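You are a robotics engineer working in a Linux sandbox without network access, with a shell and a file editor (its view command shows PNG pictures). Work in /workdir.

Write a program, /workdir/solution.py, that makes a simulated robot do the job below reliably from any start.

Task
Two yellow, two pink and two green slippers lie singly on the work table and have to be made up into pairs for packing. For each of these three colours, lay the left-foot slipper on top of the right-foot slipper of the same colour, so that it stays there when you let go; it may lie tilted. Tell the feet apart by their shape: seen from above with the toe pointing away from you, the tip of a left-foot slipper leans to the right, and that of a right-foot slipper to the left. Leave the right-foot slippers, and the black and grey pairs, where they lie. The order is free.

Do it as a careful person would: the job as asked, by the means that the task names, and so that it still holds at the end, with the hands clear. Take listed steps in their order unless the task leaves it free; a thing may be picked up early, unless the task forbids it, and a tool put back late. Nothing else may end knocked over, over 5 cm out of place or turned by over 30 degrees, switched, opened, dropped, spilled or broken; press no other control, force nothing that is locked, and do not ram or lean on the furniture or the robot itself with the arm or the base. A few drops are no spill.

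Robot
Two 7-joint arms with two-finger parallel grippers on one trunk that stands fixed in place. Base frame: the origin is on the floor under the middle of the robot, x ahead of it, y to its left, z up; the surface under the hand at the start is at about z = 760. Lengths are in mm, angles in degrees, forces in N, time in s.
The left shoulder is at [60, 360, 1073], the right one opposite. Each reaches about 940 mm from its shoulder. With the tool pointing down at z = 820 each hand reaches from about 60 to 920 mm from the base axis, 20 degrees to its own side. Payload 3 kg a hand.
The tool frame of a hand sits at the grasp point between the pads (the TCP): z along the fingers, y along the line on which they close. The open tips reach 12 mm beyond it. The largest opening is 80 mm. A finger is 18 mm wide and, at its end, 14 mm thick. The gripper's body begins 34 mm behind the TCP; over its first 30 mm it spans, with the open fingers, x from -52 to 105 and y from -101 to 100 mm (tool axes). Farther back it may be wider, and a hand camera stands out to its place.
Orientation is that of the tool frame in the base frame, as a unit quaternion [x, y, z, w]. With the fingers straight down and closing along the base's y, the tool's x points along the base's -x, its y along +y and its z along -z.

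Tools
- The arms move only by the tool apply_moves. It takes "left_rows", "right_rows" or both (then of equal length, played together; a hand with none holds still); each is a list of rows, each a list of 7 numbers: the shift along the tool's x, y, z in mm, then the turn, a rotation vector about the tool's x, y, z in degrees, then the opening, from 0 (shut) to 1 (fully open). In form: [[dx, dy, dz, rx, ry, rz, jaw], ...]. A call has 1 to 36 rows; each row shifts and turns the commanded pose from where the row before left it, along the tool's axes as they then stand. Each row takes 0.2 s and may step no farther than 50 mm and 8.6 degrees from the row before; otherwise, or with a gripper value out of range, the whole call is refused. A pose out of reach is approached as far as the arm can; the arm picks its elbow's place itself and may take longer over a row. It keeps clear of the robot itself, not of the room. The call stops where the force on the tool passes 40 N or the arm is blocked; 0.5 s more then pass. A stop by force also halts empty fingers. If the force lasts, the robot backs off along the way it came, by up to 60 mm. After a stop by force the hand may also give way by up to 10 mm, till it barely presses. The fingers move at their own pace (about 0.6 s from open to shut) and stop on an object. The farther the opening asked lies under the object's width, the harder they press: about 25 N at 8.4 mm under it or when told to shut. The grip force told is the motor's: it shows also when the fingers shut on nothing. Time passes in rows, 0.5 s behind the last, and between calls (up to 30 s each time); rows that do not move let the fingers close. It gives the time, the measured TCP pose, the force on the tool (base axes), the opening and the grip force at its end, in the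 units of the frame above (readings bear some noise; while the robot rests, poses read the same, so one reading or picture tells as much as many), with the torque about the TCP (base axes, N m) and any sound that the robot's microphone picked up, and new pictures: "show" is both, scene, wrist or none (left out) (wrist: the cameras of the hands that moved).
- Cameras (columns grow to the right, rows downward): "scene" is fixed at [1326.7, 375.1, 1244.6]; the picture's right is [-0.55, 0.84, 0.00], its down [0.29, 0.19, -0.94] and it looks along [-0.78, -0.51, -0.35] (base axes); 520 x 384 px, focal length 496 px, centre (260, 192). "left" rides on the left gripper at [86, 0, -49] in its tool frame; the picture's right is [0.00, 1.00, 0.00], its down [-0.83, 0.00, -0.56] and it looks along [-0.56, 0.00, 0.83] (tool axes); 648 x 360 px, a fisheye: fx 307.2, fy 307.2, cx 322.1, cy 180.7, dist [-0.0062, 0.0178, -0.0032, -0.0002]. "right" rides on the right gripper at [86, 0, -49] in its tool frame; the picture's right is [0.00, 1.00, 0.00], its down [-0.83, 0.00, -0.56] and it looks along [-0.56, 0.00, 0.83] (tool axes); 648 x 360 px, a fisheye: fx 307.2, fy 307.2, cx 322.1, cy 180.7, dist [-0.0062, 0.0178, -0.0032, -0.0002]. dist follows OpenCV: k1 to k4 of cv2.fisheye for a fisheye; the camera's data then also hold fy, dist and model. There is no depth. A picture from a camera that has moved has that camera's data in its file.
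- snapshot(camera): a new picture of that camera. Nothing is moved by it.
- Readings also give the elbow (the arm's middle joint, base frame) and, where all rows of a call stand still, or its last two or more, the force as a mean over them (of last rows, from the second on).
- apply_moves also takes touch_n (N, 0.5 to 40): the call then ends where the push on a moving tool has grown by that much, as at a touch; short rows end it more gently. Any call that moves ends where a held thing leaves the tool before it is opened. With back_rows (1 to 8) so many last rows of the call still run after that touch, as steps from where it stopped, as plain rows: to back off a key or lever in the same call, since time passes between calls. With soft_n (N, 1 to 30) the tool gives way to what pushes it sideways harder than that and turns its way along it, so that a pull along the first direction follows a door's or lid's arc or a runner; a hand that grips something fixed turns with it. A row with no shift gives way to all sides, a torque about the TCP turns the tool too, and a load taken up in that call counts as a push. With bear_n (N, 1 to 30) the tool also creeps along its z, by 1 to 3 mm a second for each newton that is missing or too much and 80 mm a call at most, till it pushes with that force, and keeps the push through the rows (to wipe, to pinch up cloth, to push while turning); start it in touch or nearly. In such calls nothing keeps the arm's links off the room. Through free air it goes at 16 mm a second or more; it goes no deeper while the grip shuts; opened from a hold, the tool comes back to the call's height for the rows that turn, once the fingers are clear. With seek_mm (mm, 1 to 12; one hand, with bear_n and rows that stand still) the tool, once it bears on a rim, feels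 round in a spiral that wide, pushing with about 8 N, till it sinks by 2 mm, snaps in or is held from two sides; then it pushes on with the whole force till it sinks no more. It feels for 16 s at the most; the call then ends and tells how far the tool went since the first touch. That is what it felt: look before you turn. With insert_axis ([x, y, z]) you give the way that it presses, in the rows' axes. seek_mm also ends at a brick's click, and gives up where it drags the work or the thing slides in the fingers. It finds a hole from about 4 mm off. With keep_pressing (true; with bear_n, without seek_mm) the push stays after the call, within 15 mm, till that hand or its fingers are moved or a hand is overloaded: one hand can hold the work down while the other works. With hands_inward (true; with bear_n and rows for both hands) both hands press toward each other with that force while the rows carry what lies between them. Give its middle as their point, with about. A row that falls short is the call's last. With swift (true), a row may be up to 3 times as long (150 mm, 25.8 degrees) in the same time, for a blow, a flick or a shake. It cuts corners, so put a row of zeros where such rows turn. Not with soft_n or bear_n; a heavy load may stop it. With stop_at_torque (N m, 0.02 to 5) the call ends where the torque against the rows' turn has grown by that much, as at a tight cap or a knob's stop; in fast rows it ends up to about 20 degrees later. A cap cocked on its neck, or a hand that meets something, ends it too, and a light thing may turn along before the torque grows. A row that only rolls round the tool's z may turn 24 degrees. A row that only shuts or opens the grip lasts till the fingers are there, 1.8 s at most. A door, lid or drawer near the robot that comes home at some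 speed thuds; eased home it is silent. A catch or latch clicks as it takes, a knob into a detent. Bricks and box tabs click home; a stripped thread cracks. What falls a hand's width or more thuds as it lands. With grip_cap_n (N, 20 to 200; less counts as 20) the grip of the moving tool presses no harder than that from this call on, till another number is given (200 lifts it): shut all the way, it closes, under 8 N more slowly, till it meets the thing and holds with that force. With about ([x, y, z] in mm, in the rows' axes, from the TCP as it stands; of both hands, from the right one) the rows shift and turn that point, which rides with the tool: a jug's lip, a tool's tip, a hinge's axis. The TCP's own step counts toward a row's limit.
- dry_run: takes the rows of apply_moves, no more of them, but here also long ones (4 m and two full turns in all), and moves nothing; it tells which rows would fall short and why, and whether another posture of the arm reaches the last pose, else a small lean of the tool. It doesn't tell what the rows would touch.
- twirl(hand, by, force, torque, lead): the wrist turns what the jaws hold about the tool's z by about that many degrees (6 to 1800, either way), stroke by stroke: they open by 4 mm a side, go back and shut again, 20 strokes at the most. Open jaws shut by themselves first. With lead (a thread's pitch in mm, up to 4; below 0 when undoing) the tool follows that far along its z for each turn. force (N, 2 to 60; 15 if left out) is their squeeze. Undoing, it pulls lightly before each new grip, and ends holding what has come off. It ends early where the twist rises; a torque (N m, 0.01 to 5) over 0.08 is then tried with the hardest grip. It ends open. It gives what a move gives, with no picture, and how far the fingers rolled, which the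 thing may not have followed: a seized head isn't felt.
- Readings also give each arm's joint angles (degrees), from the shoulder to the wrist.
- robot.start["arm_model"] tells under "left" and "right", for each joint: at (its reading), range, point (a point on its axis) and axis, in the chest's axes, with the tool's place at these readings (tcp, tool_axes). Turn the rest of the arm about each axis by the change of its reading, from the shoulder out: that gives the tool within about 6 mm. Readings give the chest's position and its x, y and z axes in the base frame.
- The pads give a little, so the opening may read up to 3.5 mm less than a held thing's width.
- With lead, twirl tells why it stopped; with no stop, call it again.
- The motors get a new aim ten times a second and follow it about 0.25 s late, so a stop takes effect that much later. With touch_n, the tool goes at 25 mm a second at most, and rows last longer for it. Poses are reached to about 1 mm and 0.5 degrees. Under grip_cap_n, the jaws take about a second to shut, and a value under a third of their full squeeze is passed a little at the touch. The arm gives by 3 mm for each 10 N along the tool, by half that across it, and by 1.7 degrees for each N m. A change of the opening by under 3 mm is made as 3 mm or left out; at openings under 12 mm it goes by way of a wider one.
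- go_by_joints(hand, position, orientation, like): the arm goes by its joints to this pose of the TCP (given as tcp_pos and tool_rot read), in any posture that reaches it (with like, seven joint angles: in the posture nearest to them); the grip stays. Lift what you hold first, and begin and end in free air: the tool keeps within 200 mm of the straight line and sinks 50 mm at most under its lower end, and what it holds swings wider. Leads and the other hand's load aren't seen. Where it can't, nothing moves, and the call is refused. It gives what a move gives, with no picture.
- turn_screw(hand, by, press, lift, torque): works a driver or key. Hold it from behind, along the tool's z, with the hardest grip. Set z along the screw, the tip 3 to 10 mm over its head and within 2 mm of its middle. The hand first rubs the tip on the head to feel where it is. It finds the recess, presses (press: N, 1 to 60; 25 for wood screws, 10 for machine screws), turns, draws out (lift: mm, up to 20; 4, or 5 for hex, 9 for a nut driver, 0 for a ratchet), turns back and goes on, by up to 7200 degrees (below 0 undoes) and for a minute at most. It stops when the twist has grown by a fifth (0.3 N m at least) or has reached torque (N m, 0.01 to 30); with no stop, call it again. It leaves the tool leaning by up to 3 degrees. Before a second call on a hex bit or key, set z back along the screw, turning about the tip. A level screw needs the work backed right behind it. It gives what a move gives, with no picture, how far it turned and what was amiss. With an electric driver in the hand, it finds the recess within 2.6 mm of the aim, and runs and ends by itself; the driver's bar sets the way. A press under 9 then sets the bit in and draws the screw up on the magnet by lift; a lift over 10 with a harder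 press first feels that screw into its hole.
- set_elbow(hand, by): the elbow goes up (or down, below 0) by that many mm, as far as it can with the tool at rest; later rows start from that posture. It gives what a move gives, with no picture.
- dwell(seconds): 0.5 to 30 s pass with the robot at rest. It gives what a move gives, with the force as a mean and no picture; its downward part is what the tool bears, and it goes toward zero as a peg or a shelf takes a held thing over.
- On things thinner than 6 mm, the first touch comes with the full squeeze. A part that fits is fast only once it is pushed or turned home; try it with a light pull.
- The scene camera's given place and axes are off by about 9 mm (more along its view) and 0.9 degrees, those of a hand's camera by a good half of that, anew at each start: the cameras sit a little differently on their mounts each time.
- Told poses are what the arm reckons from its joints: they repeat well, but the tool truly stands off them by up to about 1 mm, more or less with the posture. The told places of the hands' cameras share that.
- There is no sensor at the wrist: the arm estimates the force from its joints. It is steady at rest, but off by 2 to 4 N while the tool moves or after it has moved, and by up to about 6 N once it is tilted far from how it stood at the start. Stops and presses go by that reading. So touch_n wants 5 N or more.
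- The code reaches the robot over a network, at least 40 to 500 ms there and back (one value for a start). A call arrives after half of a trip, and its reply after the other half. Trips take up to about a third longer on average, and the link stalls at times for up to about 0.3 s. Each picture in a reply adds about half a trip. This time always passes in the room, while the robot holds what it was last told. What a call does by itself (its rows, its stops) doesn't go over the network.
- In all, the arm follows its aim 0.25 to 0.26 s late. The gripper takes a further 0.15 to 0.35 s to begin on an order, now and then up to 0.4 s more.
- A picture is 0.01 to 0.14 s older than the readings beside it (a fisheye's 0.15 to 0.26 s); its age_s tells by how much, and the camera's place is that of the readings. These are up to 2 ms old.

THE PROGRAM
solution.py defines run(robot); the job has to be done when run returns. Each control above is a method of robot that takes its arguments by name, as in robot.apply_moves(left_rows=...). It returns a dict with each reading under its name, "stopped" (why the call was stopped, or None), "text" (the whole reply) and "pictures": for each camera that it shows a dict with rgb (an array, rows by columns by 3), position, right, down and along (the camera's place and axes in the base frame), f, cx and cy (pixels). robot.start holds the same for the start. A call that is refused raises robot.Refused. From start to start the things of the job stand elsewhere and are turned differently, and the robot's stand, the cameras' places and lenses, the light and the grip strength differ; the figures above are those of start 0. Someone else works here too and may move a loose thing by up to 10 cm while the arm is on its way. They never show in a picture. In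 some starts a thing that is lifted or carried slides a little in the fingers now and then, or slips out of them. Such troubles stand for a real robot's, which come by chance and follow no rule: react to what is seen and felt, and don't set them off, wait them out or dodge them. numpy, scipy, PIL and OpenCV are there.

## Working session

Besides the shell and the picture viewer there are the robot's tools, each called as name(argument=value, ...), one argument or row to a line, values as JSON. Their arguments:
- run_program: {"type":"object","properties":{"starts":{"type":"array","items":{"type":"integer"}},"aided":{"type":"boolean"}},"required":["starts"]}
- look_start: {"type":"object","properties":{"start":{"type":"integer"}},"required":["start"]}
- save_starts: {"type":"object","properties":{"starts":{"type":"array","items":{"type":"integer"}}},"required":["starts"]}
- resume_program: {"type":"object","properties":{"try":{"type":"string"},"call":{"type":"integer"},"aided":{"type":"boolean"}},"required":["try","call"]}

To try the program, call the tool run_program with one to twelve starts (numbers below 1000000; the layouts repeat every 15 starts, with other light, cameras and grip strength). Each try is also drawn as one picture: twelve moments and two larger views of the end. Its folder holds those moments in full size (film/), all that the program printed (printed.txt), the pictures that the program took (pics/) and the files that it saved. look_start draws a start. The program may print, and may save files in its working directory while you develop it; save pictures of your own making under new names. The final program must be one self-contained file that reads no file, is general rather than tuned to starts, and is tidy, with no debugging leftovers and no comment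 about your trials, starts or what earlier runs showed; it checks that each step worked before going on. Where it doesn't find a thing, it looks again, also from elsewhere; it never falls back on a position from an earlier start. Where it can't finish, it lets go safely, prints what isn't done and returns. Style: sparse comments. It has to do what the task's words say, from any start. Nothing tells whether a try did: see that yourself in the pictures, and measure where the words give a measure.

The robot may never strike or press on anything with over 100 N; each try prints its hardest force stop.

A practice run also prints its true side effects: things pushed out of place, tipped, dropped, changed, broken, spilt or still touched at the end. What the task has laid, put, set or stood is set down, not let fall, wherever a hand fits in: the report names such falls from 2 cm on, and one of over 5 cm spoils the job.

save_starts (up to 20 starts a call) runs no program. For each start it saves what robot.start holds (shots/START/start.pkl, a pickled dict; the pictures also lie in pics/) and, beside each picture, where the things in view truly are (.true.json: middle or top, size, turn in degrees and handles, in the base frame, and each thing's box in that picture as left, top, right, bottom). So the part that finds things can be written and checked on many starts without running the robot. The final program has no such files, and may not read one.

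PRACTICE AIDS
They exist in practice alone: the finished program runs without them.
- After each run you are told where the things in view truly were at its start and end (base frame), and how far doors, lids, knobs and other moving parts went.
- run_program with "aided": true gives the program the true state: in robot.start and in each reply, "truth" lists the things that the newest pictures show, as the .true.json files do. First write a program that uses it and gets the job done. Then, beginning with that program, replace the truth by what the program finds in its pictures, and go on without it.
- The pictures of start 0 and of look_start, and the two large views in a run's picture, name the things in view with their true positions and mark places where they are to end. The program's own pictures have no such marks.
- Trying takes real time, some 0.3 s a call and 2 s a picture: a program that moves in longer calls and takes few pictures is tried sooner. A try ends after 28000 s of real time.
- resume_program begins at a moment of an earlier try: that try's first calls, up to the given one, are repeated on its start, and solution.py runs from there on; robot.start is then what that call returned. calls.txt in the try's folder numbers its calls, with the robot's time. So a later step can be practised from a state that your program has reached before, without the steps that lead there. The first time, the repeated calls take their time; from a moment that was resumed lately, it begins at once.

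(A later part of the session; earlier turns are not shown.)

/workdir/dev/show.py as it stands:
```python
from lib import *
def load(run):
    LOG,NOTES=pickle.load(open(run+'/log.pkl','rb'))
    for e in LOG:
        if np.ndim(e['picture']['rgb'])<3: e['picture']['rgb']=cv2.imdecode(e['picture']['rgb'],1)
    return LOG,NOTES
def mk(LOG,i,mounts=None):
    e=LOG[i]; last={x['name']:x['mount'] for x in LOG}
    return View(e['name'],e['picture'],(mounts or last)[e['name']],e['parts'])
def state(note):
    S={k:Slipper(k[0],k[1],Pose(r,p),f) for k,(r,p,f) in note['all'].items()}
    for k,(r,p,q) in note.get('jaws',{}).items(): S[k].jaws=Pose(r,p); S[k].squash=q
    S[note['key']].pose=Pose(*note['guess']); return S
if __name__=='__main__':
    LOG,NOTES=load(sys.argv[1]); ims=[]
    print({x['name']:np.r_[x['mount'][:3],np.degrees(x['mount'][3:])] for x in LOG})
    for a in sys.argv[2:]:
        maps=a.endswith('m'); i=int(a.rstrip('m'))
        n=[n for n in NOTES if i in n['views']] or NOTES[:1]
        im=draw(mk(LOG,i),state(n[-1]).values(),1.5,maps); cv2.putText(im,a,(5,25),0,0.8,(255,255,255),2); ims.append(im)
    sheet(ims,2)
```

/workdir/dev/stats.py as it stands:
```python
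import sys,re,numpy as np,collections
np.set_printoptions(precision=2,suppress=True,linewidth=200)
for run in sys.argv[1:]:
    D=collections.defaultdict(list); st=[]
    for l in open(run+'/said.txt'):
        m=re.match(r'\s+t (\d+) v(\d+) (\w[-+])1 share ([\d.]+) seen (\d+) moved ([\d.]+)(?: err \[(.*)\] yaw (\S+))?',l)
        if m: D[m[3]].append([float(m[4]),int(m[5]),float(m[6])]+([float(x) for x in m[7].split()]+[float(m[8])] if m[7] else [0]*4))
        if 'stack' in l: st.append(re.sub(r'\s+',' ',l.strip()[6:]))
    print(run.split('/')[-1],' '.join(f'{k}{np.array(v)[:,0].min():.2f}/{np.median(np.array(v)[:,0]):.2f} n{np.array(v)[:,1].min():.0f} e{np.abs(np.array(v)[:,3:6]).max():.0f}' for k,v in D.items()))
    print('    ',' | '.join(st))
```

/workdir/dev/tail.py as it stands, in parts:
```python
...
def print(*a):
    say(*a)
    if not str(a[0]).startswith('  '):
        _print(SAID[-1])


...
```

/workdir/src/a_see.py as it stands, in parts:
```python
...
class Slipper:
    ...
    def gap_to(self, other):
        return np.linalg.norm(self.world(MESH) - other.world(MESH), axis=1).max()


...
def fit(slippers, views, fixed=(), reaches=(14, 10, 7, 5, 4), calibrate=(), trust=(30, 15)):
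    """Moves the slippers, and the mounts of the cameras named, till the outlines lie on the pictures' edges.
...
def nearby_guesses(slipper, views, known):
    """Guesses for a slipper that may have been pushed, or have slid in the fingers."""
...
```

run_program(
  starts=[90,91,92,93,94,95,96,97,98,99,100,101],
)

```text
start 90: the program ran to its end; ended at 373 s after 249 calls; force stops 0; side effects: none; picture: runs/023_start90/film.png
truly, at the start (base frame, mm): yellow left-foot slipper middle [512.0, -94.0, 798.0], turned -86.0 degrees; yellow right-foot slipper middle [475.0, -198.0, 798.0], turned -90.0 degrees; pink left-foot slipper middle [440.0, 158.0, 796.0], turned -89.0 degrees; pink right-foot slipper middle [410.0, 42.0, 796.0], turned -86.0 degrees; green left-foot slipper middle [783.0, 3.0, 800.0], turned -89.0 degrees; green right-foot slipper middle [832.0, -167.0, 800.0], turned -94.0 degrees; black right-foot slipper middle [669.0, 239.0, 801.0], turned -173.0 degrees; black left-foot slipper middle [656.0, 351.0, 832.0], turned 7.0 degrees; hang tag middle [367.0, 292.0, 773.0], turned -124.0 degrees; hang tag middle [368.0, 301.0, 772.0], turned 66.0 degrees; hang tag middle [374.0, 291.0, 765.0], turned 83.0 degrees; hang tag middle [357.0, 265.0, 766.0], turned -41.0 degrees; hang tag middle [349.0, 279.0, 774.0], turned -4.0 degrees; hang tag middle [378.0, 303.0, 766.0], turned -115.0 degrees; hang tag middle [352.0, 291.0, 775.0], turned -57.0 degrees; hang tag middle [346.0, 291.0, 778.0], turned -112.0 degrees
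truly, at the end (base frame, mm): yellow left-foot slipper middle [453.0, -194.0, 864.0], turned -90.0 degrees; yellow right-foot slipper middle [475.0, -199.0, 798.0], turned -90.0 degrees; pink left-foot slipper middle [388.0, 40.0, 857.0], turned -86.0 degrees; pink right-foot slipper middle [411.0, 43.0, 796.0], turned -86.0 degrees; green left-foot slipper middle [808.0, -164.0, 869.0], turned -96.0 degrees; green right-foot slipper middle [833.0, -167.0, 800.0], turned -94.0 degrees; loop tie middle [499.0, -408.0, 783.0]; loop tie middle [500.0, -404.0, 783.0]; loop tie middle [499.0, -410.0, 783.0]; loop tie middle [499.0, -414.0, 782.0]; loop tie middle [505.0, -399.0, 783.0]; loop tie middle [496.0, -418.0, 782.0]; loop tie middle [505.0, -398.0, 782.0]; loop tie middle [506.0, -391.0, 778.0]; loop tie middle [503.0, -387.0, 776.0]; clear plastic bag middle [513.0, -422.0, 777.0]
green right -1 30 1 0
a green slipper has been moved
green right -1 50 0 19
green right -1 40 1 2
yellow left 1 30 1 14
pink right -1 30 1 12
green pair: done
yellow pair: done
pink pair: done

start 91: the program ran to its end; ended at 297 s after 200 calls; force stops 0; side effects: none; picture: runs/023_start91/film.png
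truly, at the start (base frame, mm): yellow left-foot slipper middle [506.0, -48.0, 798.0], turned -82.0 degrees; yellow right-foot slipper middle [415.0, -206.0, 798.0], turned 86.0 degrees; pink left-foot slipper middle [414.0, 198.0, 796.0], turned -85.0 degrees; pink right-foot slipper middle [426.0, 72.0, 796.0], turned -85.0 degrees; green left-foot slipper middle [768.0, 71.0, 800.0], turned -85.0 degrees; green right-foot slipper middle [781.0, -70.0, 800.0], turned -85.0 degrees; black left-foot slipper middle [614.0, 407.0, 832.0], turned 11.0 degrees; black right-foot slipper middle [636.0, 297.0, 801.0], turned -169.0 degrees; loop tie middle [523.0, -351.0, 782.0]; loop tie middle [523.0, -352.0, 783.0]; loop tie middle [524.0, -344.0, 778.0]; loop tie middle [519.0, -357.0, 783.0]; loop tie middle [521.0, -340.0, 776.0]; loop tie middle [518.0, -362.0, 783.0]; loop tie middle [519.0, -364.0, 783.0]; loop tie middle [519.0, -368.0, 782.0]
truly, at the end (base frame, mm): yellow left-foot slipper middle [425.0, -211.0, 867.0], turned -92.0 degrees; yellow right-foot slipper middle [415.0, -206.0, 798.0], turned 86.0 degrees; pink left-foot slipper middle [408.0, 73.0, 859.0], turned -86.0 degrees; pink right-foot slipper middle [426.0, 72.0, 796.0], turned -85.0 degrees; green left-foot slipper middle [762.0, -62.0, 871.0], turned -88.0 degrees; green right-foot slipper middle [782.0, -70.0, 800.0], turned -85.0 degrees; loop tie middle [516.0, -372.0, 782.0]; loop tie middle [518.0, -362.0, 783.0]; loop tie middle [519.0, -364.0, 783.0]; loop tie middle [519.0, -368.0, 782.0]; loop tie middle [519.0, -357.0, 783.0]; loop tie middle [523.0, -352.0, 783.0]; loop tie middle [523.0, -351.0, 782.0]; clear plastic bag middle [533.0, -374.0, 777.0]; loop tie middle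 [524.0, -344.0, 778.0]; black left-foot slipper middle [614.0, 407.0, 832.0], turned 11.0 degrees
green right -1 30 1 0
a green slipper has been moved
green left -1 40 1 14
yellow right 1 30 -1 3
pink right -1 30 1 1
green pair: done
yellow pair: done
pink pair: done

start 92: the program ran to its end; ended at 347 s after 210 calls; force stops 0; side effects: none; picture: runs/023_start92/film.png
truly, at the start (base frame, mm): yellow left-foot slipper middle [429.0, -144.0, 798.0], turned -89.0 degrees; yellow right-foot slipper middle [385.0, -278.0, 798.0], turned 85.0 degrees; pink left-foot slipper middle [369.0, 111.0, 796.0], turned -92.0 degrees; pink right-foot slipper middle [365.0, -15.0, 796.0], turned -92.0 degrees; green left-foot slipper middle [704.0, -59.0, 800.0], turned -92.0 degrees; green right-foot slipper middle [700.0, -200.0, 800.0], turned -92.0 degrees; loop tie middle [407.0, -447.0, 782.0]; loop tie middle [408.0, -448.0, 783.0]; loop tie middle [409.0, -441.0, 778.0]; loop tie middle [406.0, -436.0, 776.0]; loop tie middle [403.0, -453.0, 783.0]; loop tie middle [401.0, -457.0, 783.0]; loop tie middle [401.0, -459.0, 783.0]; loop tie middle [401.0, -463.0, 782.0]; loop tie middle [397.0, -467.0, 782.0]; black right-foot slipper middle [602.0, 181.0, 801.0], turned -176.0 degrees
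truly, at the end (base frame, mm): yellow left-foot slipper middle [396.0, -279.0, 867.0], turned -93.0 degrees; yellow right-foot slipper middle [384.0, -278.0, 798.0], turned 85.0 degrees; pink left-foot slipper middle [345.0, -9.0, 858.0], turned -93.0 degrees; pink right-foot slipper middle [367.0, -14.0, 796.0], turned -92.0 degrees; green left-foot slipper middle [678.0, -194.0, 870.0], turned -92.0 degrees; green right-foot slipper middle [700.0, -200.0, 800.0], turned -92.0 degrees; loop tie middle [408.0, -448.0, 783.0]; loop tie middle [407.0, -447.0, 782.0]; loop tie middle [403.0, -453.0, 783.0]; loop tie middle [401.0, -457.0, 783.0]; loop tie middle [401.0, -459.0, 783.0]; loop tie middle [409.0, -441.0, 778.0]; loop tie middle [401.0, -463.0, 782.0]; loop tie middle [406.0, -436.0, 776.0]; loop tie middle [397.0, -467.0, 782.0]; clear plastic bag middle [414.0, -471.0, 777.0]
green right -1 30 1 0
yellow left 1 30 -1 4
pink right -1 30 1 3
a pink slipper has been moved
pink right -1 40 1 12
green pair: done
yellow pair: done
pink pair: done

start 93: the program ran to its end; ended at 280 s after 174 calls; force stops 0; side effects: none; picture: runs/023_start93/film.png
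truly, at the start (base frame, mm): yellow left-foot slipper middle [472.0, -188.0, 798.0], turned -88.0 degrees; yellow right-foot slipper middle [445.0, -337.0, 798.0], turned 101.0 degrees; pink left-foot slipper middle [411.0, 67.0, 796.0], turned -91.0 degrees; pink right-foot slipper middle [368.0, -60.0, 796.0], turned -89.0 degrees; green left-foot slipper middle [747.0, -102.0, 800.0], turned -91.0 degrees; green right-foot slipper middle [783.0, -270.0, 800.0], turned 108.0 degrees; loop tie middle [453.0, -491.0, 782.0]; loop tie middle [453.0, -492.0, 783.0]; loop tie middle [451.0, -480.0, 776.0]; loop tie middle [454.0, -485.0, 778.0]; loop tie middle [448.0, -497.0, 783.0]; loop tie middle [446.0, -501.0, 783.0]; loop tie middle [447.0, -503.0, 783.0]; loop tie middle [446.0, -507.0, 782.0]; loop tie middle [443.0, -511.0, 782.0]; tie bundle middle [444.0, -499.0, 772.0]
truly, at the end (base frame, mm): yellow left-foot slipper middle [456.0, -333.0, 867.0], turned -79.0 degrees; yellow right-foot slipper middle [445.0, -338.0, 798.0], turned 101.0 degrees; pink left-foot slipper middle [347.0, -51.0, 858.0], turned -89.0 degrees; pink right-foot slipper middle [368.0, -58.0, 796.0], turned -89.0 degrees; green left-foot slipper middle [794.0, -265.0, 873.0], turned -73.0 degrees; green right-foot slipper middle [783.0, -270.0, 800.0], turned 108.0 degrees; loop tie middle [453.0, -491.0, 782.0]; loop tie middle [453.0, -492.0, 783.0]; loop tie middle [448.0, -497.0, 783.0]; loop tie middle [454.0, -485.0, 778.0]; loop tie middle [446.0, -501.0, 783.0]; loop tie middle [451.0, -480.0, 776.0]; loop tie middle [447.0, -503.0, 783.0]; loop tie middle [446.0, -507.0, 782.0]; loop tie middle [443.0, -511.0, 782.0]; clear plastic bag middle [459.0, -515.0,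 777.0]
green right -1 30 -1 0
yellow right 1 30 -1 3
pink left -1 30 1 11
green pair: done
yellow pair: done
pink pair: done

start 94: the program ran to its end; ended at 315 s after 170 calls; force stops 0; side effects: none; picture: runs/023_start94/film.png
truly, at the start (base frame, mm): yellow left-foot slipper middle [452.0, -58.0, 798.0], turned -91.0 degrees; yellow right-foot slipper middle [406.0, -159.0, 798.0], turned -95.0 degrees; pink left-foot slipper middle [403.0, 199.0, 796.0], turned -94.0 degrees; pink right-foot slipper middle [394.0, 73.0, 796.0], turned -94.0 degrees; green left-foot slipper middle [730.0, 15.0, 800.0], turned -94.0 degrees; green right-foot slipper middle [791.0, -126.0, 800.0], turned 84.0 degrees; black right-foot slipper middle [638.0, 260.0, 801.0], turned -178.0 degrees; black left-foot slipper middle [634.0, 372.0, 832.0], turned 2.0 degrees; grey right-foot slipper middle [778.0, 232.0, 800.0], turned 173.0 degrees; loop tie middle [419.0, -360.0, 782.0]; loop tie middle [419.0, -361.0, 783.0]; loop tie middle [421.0, -354.0, 778.0]; loop tie middle [414.0, -366.0, 783.0]; loop tie middle [418.0, -349.0, 776.0]; grey left-foot slipper middle [791.0, 339.0, 829.0], turned -7.0 degrees; loop tie middle [412.0, -370.0, 783.0]
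truly, at the end (base frame, mm): yellow left-foot slipper middle [384.0, -152.0, 864.0], turned -95.0 degrees; yellow right-foot slipper middle [407.0, -160.0, 798.0], turned -95.0 degrees; pink left-foot slipper middle [374.0, 79.0, 858.0], turned -96.0 degrees; pink right-foot slipper middle [394.0, 73.0, 796.0], turned -94.0 degrees; green left-foot slipper middle [804.0, -123.0, 872.0], turned -97.0 degrees; green right-foot slipper middle [791.0, -126.0, 800.0], turned 84.0 degrees; loop tie middle [412.0, -370.0, 783.0]; loop tie middle [412.0, -372.0, 783.0]; loop tie middle [414.0, -366.0, 783.0]; loop tie middle [412.0, -376.0, 782.0]; loop tie middle [419.0, -361.0, 783.0]; loop tie middle [419.0, -360.0, 782.0]; loop tie middle [408.0, -380.0, 782.0]; clear plastic bag middle [425.0, -384.0, 777.0]; loop tie middle [421.0, -354.0, 778.0]; loop tie middle [418.0, -349.0, 776.0]
truly, parts that move: spray bottle trigger turns from 0 (shut) to 20 (open) degrees: -0 at the start, -0 to -0 on the way, -0 at the end
green right -1 30 -1 0
yellow left 1 30 1 13
pink right -1 30 1 1
green pair: done
yellow pair: done
pink pair: done

start 95: the program ran to its end; ended at 248 s after 169 calls; force stops 0; side effects: none; picture: runs/023_start95/film.png
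truly, at the start (base frame, mm): yellow left-foot slipper middle [487.0, -77.0, 798.0], turned -93.0 degrees; yellow right-foot slipper middle [423.0, -230.0, 798.0], turned -91.0 degrees; pink left-foot slipper middle [445.0, 181.0, 796.0], turned -96.0 degrees; pink right-foot slipper middle [433.0, 56.0, 796.0], turned -96.0 degrees; green left-foot slipper middle [767.0, -12.0, 800.0], turned -96.0 degrees; green right-foot slipper middle [813.0, -164.0, 800.0], turned -107.0 degrees; black right-foot slipper middle [682.0, 235.0, 801.0], turned -180.0 degrees; loop tie middle [445.0, -378.0, 782.0]; loop tie middle [445.0, -379.0, 783.0]; loop tie middle [447.0, -372.0, 778.0]; loop tie middle [440.0, -384.0, 783.0]; loop tie middle [445.0, -367.0, 776.0]; loop tie middle [438.0, -388.0, 783.0]; loop tie middle [438.0, -390.0, 783.0]; loop tie middle [438.0, -394.0, 782.0]; black left-foot slipper middle [681.0, 348.0, 832.0], turned 0.0 degrees
truly, at the end (base frame, mm): yellow left-foot slipper middle [412.0, -230.0, 867.0], turned 88.0 degrees; yellow right-foot slipper middle [424.0, -229.0, 798.0], turned -91.0 degrees; pink left-foot slipper middle [412.0, 60.0, 858.0], turned -96.0 degrees; pink right-foot slipper middle [433.0, 56.0, 796.0], turned -96.0 degrees; green left-foot slipper middle [795.0, -154.0, 870.0], turned -108.0 degrees; green right-foot slipper middle [813.0, -164.0, 800.0], turned -107.0 degrees; loop tie middle [438.0, -388.0, 783.0]; loop tie middle [440.0, -384.0, 783.0]; loop tie middle [438.0, -390.0, 783.0]; loop tie middle [445.0, -379.0, 783.0]; loop tie middle [438.0, -394.0, 782.0]; loop tie middle [445.0, -378.0, 782.0]; loop tie middle [434.0, -397.0, 782.0]; loop tie middle [447.0, -372.0, 778.0]; clear plastic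 bag middle [450.0, -403.0, 777.0]; loop tie middle [445.0, -367.0, 776.0]
green right -1 30 1 0
yellow right 1 30 -1 5
pink right -1 30 1 0
green pair: done
yellow pair: done
pink pair: done

start 96: the program ran to its end; ended at 249 s after 170 calls; force stops 0; side effects: none; picture: runs/023_start96/film.png
truly, at the start (base frame, mm): yellow left-foot slipper middle [441.0, -198.0, 798.0], turned -93.0 degrees; yellow right-foot slipper middle [391.0, -297.0, 798.0], turned -97.0 degrees; pink left-foot slipper middle [401.0, 60.0, 796.0], turned -96.0 degrees; pink right-foot slipper middle [387.0, -65.0, 796.0], turned -96.0 degrees; green left-foot slipper middle [722.0, -136.0, 800.0], turned -96.0 degrees; green right-foot slipper middle [747.0, -300.0, 800.0], turned 91.0 degrees; black right-foot slipper middle [638.0, 112.0, 801.0], turned 180.0 degrees; loop tie middle [396.0, -499.0, 782.0]; loop tie middle [396.0, -500.0, 783.0]; loop tie middle [398.0, -493.0, 778.0]; loop tie middle [391.0, -504.0, 783.0]; loop tie middle [396.0, -487.0, 776.0]; loop tie middle [389.0, -508.0, 783.0]; loop tie middle [389.0, -510.0, 783.0]; loop tie middle [388.0, -514.0, 782.0]; loop tie middle [384.0, -518.0, 782.0]
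truly, at the end (base frame, mm): yellow left-foot slipper middle [380.0, -292.0, 867.0], turned 85.0 degrees; yellow right-foot slipper middle [391.0, -297.0, 798.0], turned -97.0 degrees; pink left-foot slipper middle [367.0, -54.0, 858.0], turned -98.0 degrees; pink right-foot slipper middle [388.0, -65.0, 796.0], turned -96.0 degrees; green left-foot slipper middle [759.0, -300.0, 872.0], turned -88.0 degrees; green right-foot slipper middle [746.0, -299.0, 800.0], turned 91.0 degrees; loop tie middle [396.0, -499.0, 782.0]; loop tie middle [396.0, -500.0, 783.0]; loop tie middle [398.0, -493.0, 778.0]; loop tie middle [391.0, -504.0, 783.0]; loop tie middle [396.0, -487.0, 776.0]; loop tie middle [389.0, -508.0, 783.0]; loop tie middle [389.0, -510.0, 783.0]; loop tie middle [388.0, -514.0, 782.0]; loop tie middle [384.0, -518.0, 782.0]; clear plastic bag middle [401.0, -523.0, 777.0]
green right -1 30 -1 0
yellow right 1 30 -1 20
pink left -1 30 1 3
green pair: done
yellow pair: done
pink pair: done

start 97: the program ran to its end; ended at 369 s after 215 calls; force stops 0; side effects: none; picture: runs/023_start97/film.png
truly, at the start (base frame, mm): yellow left-foot slipper middle [483.0, -5.0, 798.0], turned -81.0 degrees; yellow right-foot slipper middle [456.0, -113.0, 798.0], turned -85.0 degrees; pink left-foot slipper middle [390.0, 239.0, 796.0], turned -84.0 degrees; pink right-foot slipper middle [403.0, 114.0, 796.0], turned -84.0 degrees; green left-foot slipper middle [800.0, 126.0, 800.0], turned 101.0 degrees; green right-foot slipper middle [848.0, -46.0, 801.0], turned 114.0 degrees; black left-foot slipper middle [587.0, 450.0, 832.0], turned 12.0 degrees; black right-foot slipper middle [610.0, 340.0, 801.0], turned -168.0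 degrees; grey left-foot slipper middle [748.0, 445.0, 829.0], turned 3.0 degrees; grey right-foot slipper middle [753.0, 338.0, 800.0], turned -177.0 degrees; loop tie middle [504.0, -309.0, 782.0]; loop tie middle [504.0, -310.0, 783.0]; loop tie middle [505.0, -302.0, 778.0]; loop tie middle [501.0, -298.0, 776.0]; loop tie middle [500.0, -315.0, 783.0]; loop tie middle [499.0, -319.0, 783.0]
truly, at the end (base frame, mm): yellow left-foot slipper middle [434.0, -115.0, 864.0], turned -85.0 degrees; yellow right-foot slipper middle [456.0, -113.0, 798.0], turned -85.0 degrees; pink left-foot slipper middle [381.0, 113.0, 858.0], turned -85.0 degrees; pink right-foot slipper middle [403.0, 114.0, 796.0], turned -84.0 degrees; green left-foot slipper middle [858.0, -41.0, 873.0], turned -68.0 degrees; green right-foot slipper middle [847.0, -46.0, 800.0], turned 114.0 degrees; loop tie middle [497.0, -330.0, 782.0]; loop tie middle [500.0, -326.0, 782.0]; loop tie middle [500.0, -321.0, 783.0]; loop tie middle [499.0, -319.0, 783.0]; loop tie middle [500.0, -315.0, 783.0]; black left-foot slipper middle [587.0, 450.0, 832.0], turned 12.0 degrees; loop tie middle [504.0, -310.0, 783.0]; loop tie middle [504.0, -309.0, 782.0]; clear plastic bag middle [514.0, -331.0, 777.0]; loop tie middle [505.0, -302.0, 778.0]
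green left -1 10 0 34
green right -1 50 -1 5
yellow left 1 30 1 12
pink right -1 30 1 1
green pair: done
yellow pair: done
pink pair: done

start 98: the program ran to its end; ended at 326 s after 175 calls; force stops 0; side effects: none; picture: runs/023_start98/film.png
truly, at the start (base frame, mm): yellow left-foot slipper middle [427.0, -151.0, 798.0], turned -89.0 degrees; yellow right-foot slipper middle [384.0, -253.0, 798.0], turned -93.0 degrees; pink left-foot slipper middle [369.0, 104.0, 796.0], turned -92.0 degrees; pink right-foot slipper middle [364.0, -22.0, 796.0], turned -92.0 degrees; green left-foot slipper middle [754.0, -70.0, 800.0], turned -96.0 degrees; green right-foot slipper middle [698.0, -209.0, 800.0], turned -92.0 degrees; black right-foot slipper middle [602.0, 173.0, 801.0], turned -176.0 degrees; black left-foot slipper middle [594.0, 286.0, 832.0], turned 4.0 degrees; loop tie middle [404.0, -454.0, 782.0]; loop tie middle [404.0, -455.0, 783.0]; loop tie middle [406.0, -447.0, 778.0]; loop tie middle [399.0, -460.0, 783.0]; loop tie middle [403.0, -443.0, 776.0]; loop tie middle [398.0, -464.0, 783.0]; loop tie middle [398.0, -466.0, 783.0]; loop tie middle [397.0, -470.0, 782.0]
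truly, at the end (base frame, mm): yellow left-foot slipper middle [364.0, -246.0, 864.0], turned -90.0 degrees; yellow right-foot slipper middle [385.0, -253.0, 798.0], turned -93.0 degrees; pink left-foot slipper middle [344.0, -10.0, 858.0], turned -95.0 degrees; pink right-foot slipper middle [364.0, -22.0, 796.0], turned -92.0 degrees; green left-foot slipper middle [677.0, -202.0, 870.0], turned -95.0 degrees; green right-foot slipper middle [698.0, -209.0, 800.0], turned -92.0 degrees; loop tie middle [404.0, -455.0, 783.0]; loop tie middle [404.0, -454.0, 782.0]; loop tie middle [399.0, -460.0, 783.0]; loop tie middle [398.0, -464.0, 783.0]; loop tie middle [398.0, -466.0, 783.0]; loop tie middle [406.0, -447.0, 778.0]; loop tie middle [397.0, -470.0, 782.0]; loop tie middle [403.0, -443.0, 776.0]; loop tie middle [394.0, -474.0, 782.0]; clear plastic bag middle [411.0, -478.0, 777.0]
green right -1 30 1 10
yellow left 1 10 1 16
pink right -1 30 1 3
green pair: done
yellow pair: done
pink pair: done

start 99: the program ran to its end; ended at 311 s after 200 calls; force stops 0; side effects: none; picture: runs/023_start99/film.png
truly, at the start (base frame, mm): yellow left-foot slipper middle [502.0, -209.0, 798.0], turned -92.0 degrees; yellow right-foot slipper middle [455.0, -309.0, 798.0], turned -96.0 degrees; pink left-foot slipper middle [456.0, 48.0, 796.0], turned -95.0 degrees; pink right-foot slipper middle [445.0, -77.0, 796.0], turned -95.0 degrees; green left-foot slipper middle [781.0, -139.0, 800.0], turned -95.0 degrees; green right-foot slipper middle [884.0, -309.0, 800.0], turned -85.0 degrees; black left-foot slipper middle [689.0, 219.0, 832.0], turned 1.0 degrees; black right-foot slipper middle [691.0, 107.0, 801.0], turned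 -179.0 degrees; grey left-foot slipper middle [846.0, 184.0, 829.0], turned -8.0 degrees; grey right-foot slipper middle [831.0, 77.0, 800.0], turned 172.0 degrees; loop tie middle [466.0, -511.0, 782.0]; loop tie middle [466.0, -512.0, 783.0]; loop tie middle [460.0, -516.0, 783.0]; loop tie middle [465.0, -499.0, 776.0]; loop tie middle [468.0, -504.0, 778.0]; loop tie middle [459.0, -521.0, 783.0]
truly, at the end (base frame, mm): yellow left-foot slipper middle [432.0, -300.0, 863.0], turned -94.0 degrees; yellow right-foot slipper middle [456.0, -310.0, 798.0], turned -96.0 degrees; pink left-foot slipper middle [424.0, -67.0, 857.0], turned -96.0 degrees; pink right-foot slipper middle [446.0, -77.0, 796.0], turned -95.0 degrees; green left-foot slipper middle [861.0, -312.0, 870.0], turned -86.0 degrees; green right-foot slipper middle [884.0, -310.0, 800.0], turned -85.0 degrees; loop tie middle [466.0, -511.0, 782.0]; loop tie middle [466.0, -512.0, 783.0]; loop tie middle [460.0, -516.0, 783.0]; loop tie middle [468.0, -504.0, 778.0]; loop tie middle [465.0, -499.0, 776.0]; loop tie middle [459.0, -521.0, 783.0]; loop tie middle [459.0, -523.0, 783.0]; loop tie middle [458.0, -527.0, 782.0]; loop tie middle [455.0, -530.0, 782.0]; tie bundle middle [457.0, -518.0, 772.0]
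truly, parts that move: spray bottle trigger turns from 0 (shut) to 20 (open) degrees: -0 at the start, -0 to -0 on the way, -0 at the end
green right -1 30 1 0
a green slipper has been moved
green right -1 40 1 9
yellow left 1 20 1 16
pink left -1 30 1 2
green pair: done
yellow pair: done
pink pair: done

start 100: the program ran to its end; ended at 257 s after 168 calls; force stops 0; side effects: none; picture: runs/023_start100/film.png
truly, at the start (base frame, mm): yellow left-foot slipper middle [490.0, -83.0, 798.0], turned -84.0 degrees; yellow right-foot slipper middle [488.0, -250.0, 798.0], turned 98.0 degrees; pink left-foot slipper middle [408.0, 165.0, 796.0], turned -87.0 degrees; pink right-foot slipper middle [415.0, 39.0, 796.0], turned -87.0 degrees; green left-foot slipper middle [757.0, 25.0, 800.0], turned -87.0 degrees; green right-foot slipper middle [801.0, -102.0, 800.0], turned -89.0 degrees; loop tie middle [496.0, -387.0, 782.0]; loop tie middle [494.0, -376.0, 776.0]; loop tie middle [496.0, -388.0, 783.0]; loop tie middle [497.0, -381.0, 778.0]; loop tie middle [492.0, -393.0, 783.0]; loop tie middle [491.0, -398.0, 783.0]; loop tie middle [491.0, -400.0, 783.0]; loop tie middle [491.0, -404.0, 782.0]; loop tie middle [488.0, -408.0, 782.0]; tie bundle middle [488.0, -396.0, 772.0]
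truly, at the end (base frame, mm): yellow left-foot slipper middle [498.0, -250.0, 867.0], turned -81.0 degrees; yellow right-foot slipper middle [487.0, -250.0, 798.0], turned 98.0 degrees; pink left-foot slipper middle [395.0, 38.0, 858.0], turned -87.0 degrees; pink right-foot slipper middle [416.0, 40.0, 796.0], turned -87.0 degrees; green left-foot slipper middle [779.0, -101.0, 870.0], turned -90.0 degrees; green right-foot slipper middle [801.0, -102.0, 800.0], turned -89.0 degrees; loop tie middle [491.0, -398.0, 783.0]; loop tie middle [492.0, -393.0, 783.0]; loop tie middle [491.0, -400.0, 783.0]; loop tie middle [491.0, -404.0, 782.0]; loop tie middle [488.0, -408.0, 782.0]; loop tie middle [496.0, -388.0, 783.0]; loop tie middle [496.0, -387.0, 782.0]; loop tie middle [497.0, -381.0, 778.0]; loop tie middle [494.0, -376.0, 776.0]; clear plastic bag middle [505.0, -411.0, 776.0]
green right -1 30 1 0
yellow right 1 30 -1 0
pink right -1 30 1 0
green pair: done
yellow pair: done
pink pair: done

start 101: the program ran to its end; ended at 261 s after 169 calls; force stops 0; side effects: none; picture: runs/023_start101/film.png
truly, at the start (base frame, mm): yellow left-foot slipper middle [474.0, -215.0, 798.0], turned -93.0 degrees; yellow right-foot slipper middle [424.0, -314.0, 798.0], turned -97.0 degrees; pink left-foot slipper middle [432.0, 44.0, 796.0], turned -96.0 degrees; pink right-foot slipper middle [419.0, -82.0, 796.0], turned -96.0 degrees; green left-foot slipper middle [754.0, -149.0, 800.0], turned -96.0 degrees; green right-foot slipper middle [827.0, -324.0, 800.0], turned 95.0 degrees; loop tie middle [431.0, -504.0, 776.0]; loop tie middle [434.0, -509.0, 778.0]; loop tie middle [431.0, -516.0, 782.0]; loop tie middle [431.0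, -517.0, 783.0]; loop tie middle [426.0, -521.0, 783.0]; loop tie middle [425.0, -525.0, 783.0]; loop tie middle [425.0, -527.0, 783.0]; loop tie middle [424.0, -531.0, 782.0]; loop tie middle [420.0, -535.0, 782.0]; tie bundle middle [422.0, -523.0, 772.0]
truly, at the end (base frame, mm): yellow left-foot slipper middle [405.0, -305.0, 864.0], turned -96.0 degrees; yellow right-foot slipper middle [425.0, -315.0, 798.0], turned -97.0 degrees; pink left-foot slipper middle [399.0, -73.0, 858.0], turned -97.0 degrees; pink right-foot slipper middle [419.0, -82.0, 796.0], turned -96.0 degrees; green left-foot slipper middle [838.0, -324.0, 873.0], turned -85.0 degrees; green right-foot slipper middle [827.0, -324.0, 800.0], turned 95.0 degrees; loop tie middle [431.0, -516.0, 782.0]; loop tie middle [431.0, -517.0, 783.0]; loop tie middle [426.0, -521.0, 783.0]; loop tie middle [434.0, -509.0, 778.0]; loop tie middle [431.0, -504.0, 776.0]; loop tie middle [425.0, -525.0, 783.0]; loop tie middle [425.0, -527.0, 783.0]; loop tie middle [424.0, -531.0, 782.0]; loop tie middle [420.0, -535.0, 782.0]; clear plastic bag middle [437.0, -540.0, 777.0]
green right -1 30 -1 0
yellow left 1 10 1 17
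pink left -1 30 1 2
green pair: done
yellow pair: done
pink pair: done
```

```bash
cd /workdir && python dev/stats.py runs/023_start* | grep -v '^     '; grep -h "stop:" runs/023_start*/said.txt | sed 's/.*hand): //' | cut -c1-60 | sort | uniq -c; grep -h "  off" runs/023_start*/said.txt | wc -l
```

```text
023_start100 g+0.82/0.86 n201 e0 g-0.79/0.85 n147 e0 y+0.76/0.85 n158 e0 y-0.80/0.84 n93 e0 p+0.79/0.85 n144 e0 p-0.60/0.78 n146 e0
023_start101 g+0.77/0.87 n198 e0 g-0.80/0.85 n178 e0 y+0.86/0.90 n134 e0 y-0.79/0.85 n156 e0 p+0.84/0.91 n149 e0 p-0.74/0.91 n147 e0
023_start90 g+0.75/0.85 n198 e0 g-0.79/0.84 n107 e0 y+0.90/0.93 n149 e0 y-0.87/0.90 n162 e0 p-0.61/0.89 n137 e0 p+0.83/0.87 n164 e0
023_start91 g+0.75/0.86 n180 e0 g-0.79/0.86 n160 e0 y+0.73/0.82 n182 e0 y-0.74/0.87 n57 e0 p-0.61/0.84 n107 e0 p+0.79/0.84 n196 e0
023_start92 g+0.80/0.85 n229 e0 g-0.76/0.84 n146 e0 y+0.79/0.84 n175 e0 y-0.85/0.87 n176 e0 p+0.71/0.80 n125 e0 p-0.59/0.83 n152 e0
023_start93 g+0.74/0.81 n212 e0 g-0.74/0.78 n167 e0 y+0.78/0.82 n172 e0 y-0.56/0.81 n66 e0 p+0.75/0.85 n179 e0 p-0.71/0.79 n177 e0
023_start94 g+0.81/0.84 n189 e0 g-0.81/0.85 n163 e0 y+0.89/0.92 n140 e0 y-0.89/0.91 n142 e0 p+0.84/0.93 n134 e0 p-0.60/0.85 n141 e0
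023_start95 g+0.82/0.89 n200 e0 g-0.84/0.89 n146 e0 y+0.77/0.83 n188 e0 y-0.85/0.91 n65 e0 p+0.85/0.91 n185 e0 p-0.65/0.89 n146 e0
023_start96 g+0.79/0.84 n202 e0 g-0.77/0.82 n177 e0 y+0.80/0.84 n158 e0 y-0.86/0.90 n31 e0 p+0.83/0.89 n183 e0 p-0.72/0.88 n165 e0
023_start97 g+0.77/0.88 n129 e0 g-0.72/0.84 n163 e0 y+0.88/0.91 n131 e0 y-0.80/0.86 n156 e0 p+0.84/0.90 n172 e0 p-0.64/0.89 n164 e0
023_start98 g+0.79/0.83 n217 e0 g-0.80/0.84 n126 e0 y+0.84/0.90 n133 e0 y-0.84/0.88 n152 e0 p+0.70/0.82 n173 e0 p-0.58/0.70 n74 e0
023_start99 g+0.76/0.80 n183 e0 g-0.77/0.84 n176 e0 y+0.85/0.90 n132 e0 y-0.84/0.91 n150 e0 p+0.81/0.88 n139 e0 p-0.76/0.88 n117 e0
     30 the force on the tool changed by as much as was asked; the c
118
```

View /workdir/runs/023_start90/film.png

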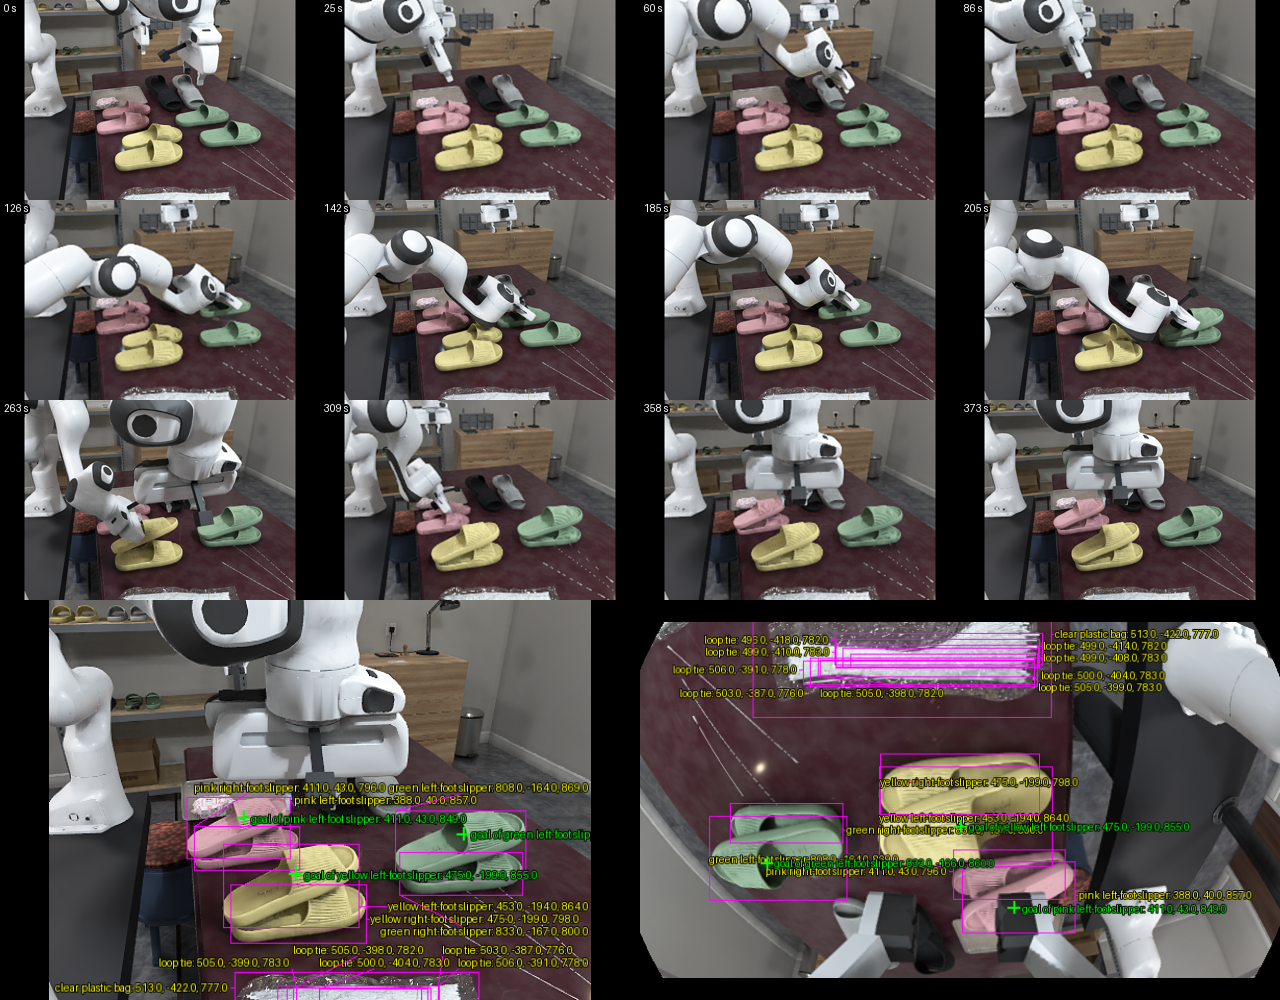

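```bash
cd /workdir && cat > dev/t13.py <<'EOF'
import sys; sys.path.insert(0,'dev')
from show import *
for run in sys.argv[1:]:
    LOG,NOTES=load(run)
    said=[l for l in open(run+'/said.txt') if ' share ' in l]
    for n,l in zip(NOTES,said):
        seen=int(l.split('seen')[1].split()[0])
        if n['share']<0.68 or seen<70:
            S=state(n); s=S[n['key']]; others=[o for o in S.values() if o is not s]
            views=[mk(LOG,i) for i in n['views']]
            G=nearby_guesses(s,views,others); out=[]
            for g in G:
                sc=fit([g],views,others,(24, 16, 12, 8, 5, 4, 4))[0]
                out.append((round(float(sc),2),round(g.gap_to(s))))
            print(run[-8:],n['views'][0],n['key'][0][0],n['key'][1],'share %.2f seen %d'%(n['share'],seen),l.split('moved')[1].strip(),sorted([o for o in out if o[1]>10],reverse=True)[:3])
EOF
(python dev/t13.py runs/023_start9[0-5] > tmp/o1.txt &  python dev/t13.py runs/023_start9[6-9] runs/023_start10? > tmp/o2.txt; wait); cat tmp/o1.txt tmp/o2.txt
```

```text
_start90 79 p -1 share 0.61 seen 137 2.9 [(0.26, 242), (0.24, 20), (0.2, 38)]
_start91 40 y -1 share 0.94 seen 57 4.4 [(0.86, 255), (0.34, 73)]
_start91 58 p -1 share 0.61 seen 153 1.4 [(0.23, 242), (0.12, 84), (0.12, 45)]
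_start91 60 p -1 share 0.64 seen 159 1.7 [(0.19, 242), (0.14, 48), (0.12, 33)]
_start92 43 p -1 share 0.68 seen 302 2.4 [(0.27, 26), (0.24, 242), (0.21, 35)]
_start92 47 p -1 share 0.67 seen 162 0.6 [(0.33, 12), (0.24, 243), (0.16, 106)]
_start92 60 p -1 share 0.59 seen 169 1.5 [(0.29, 26), (0.22, 242), (0.16, 46)]
_start93 34 y -1 share 0.90 seen 66 0.6 [(0.03, 254), (0.01, 342), (0.01, 185)]
_start93 37 y -1 share 0.64 seen 108 1.8 [(0.41, 256), (0.09, 321), (0.02, 254)]
_start93 40 y -1 share 0.56 seen 94 1.2 [(0.34, 256), (0.03, 377), (0.01, 209)]
_start93 43 y -1 share 0.67 seen 148 1.8 [(0.45, 256)]
_start94 47 p -1 share 0.60 seen 152 0.9 [(0.28, 242), (0.19, 99), (0.12, 36)]
_start95 29 y -1 share 0.95 seen 65 1.5 [(0.66, 256)]
_start95 47 p -1 share 0.65 seen 146 0.8 [(0.27, 242), (0.17, 44), (0.14, 64)]
_start96 29 y -1 share 0.86 seen 31 1.0 [(0.73, 20), (0.73, 18), (0.12, 57)]
_start97 65 p -1 share 0.64 seen 166 1.3 [(0.26, 242), (0.25, 98), (0.21, 27)]
_start98 47 p -1 share 0.58 seen 122 0.2 [(0.22, 29), (0.2, 59), (0.15, 265)]
_start98 49 p -1 share 0.68 seen 74 0.4 [(0.28, 26), (0.2, 38), (0.16, 815)]
_start98 61 p -1 share 0.60 seen 117 1.5 [(0.51, 242), (0.16, 33)]
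start100 47 p -1 share 0.60 seen 146 1.1 [(0.24, 242), (0.21, 28), (0.14, 40)]
start100 49 p -1 share 0.64 seen 148 0.7 [(0.19, 242), (0.13, 31), (0.1, 51)]
```

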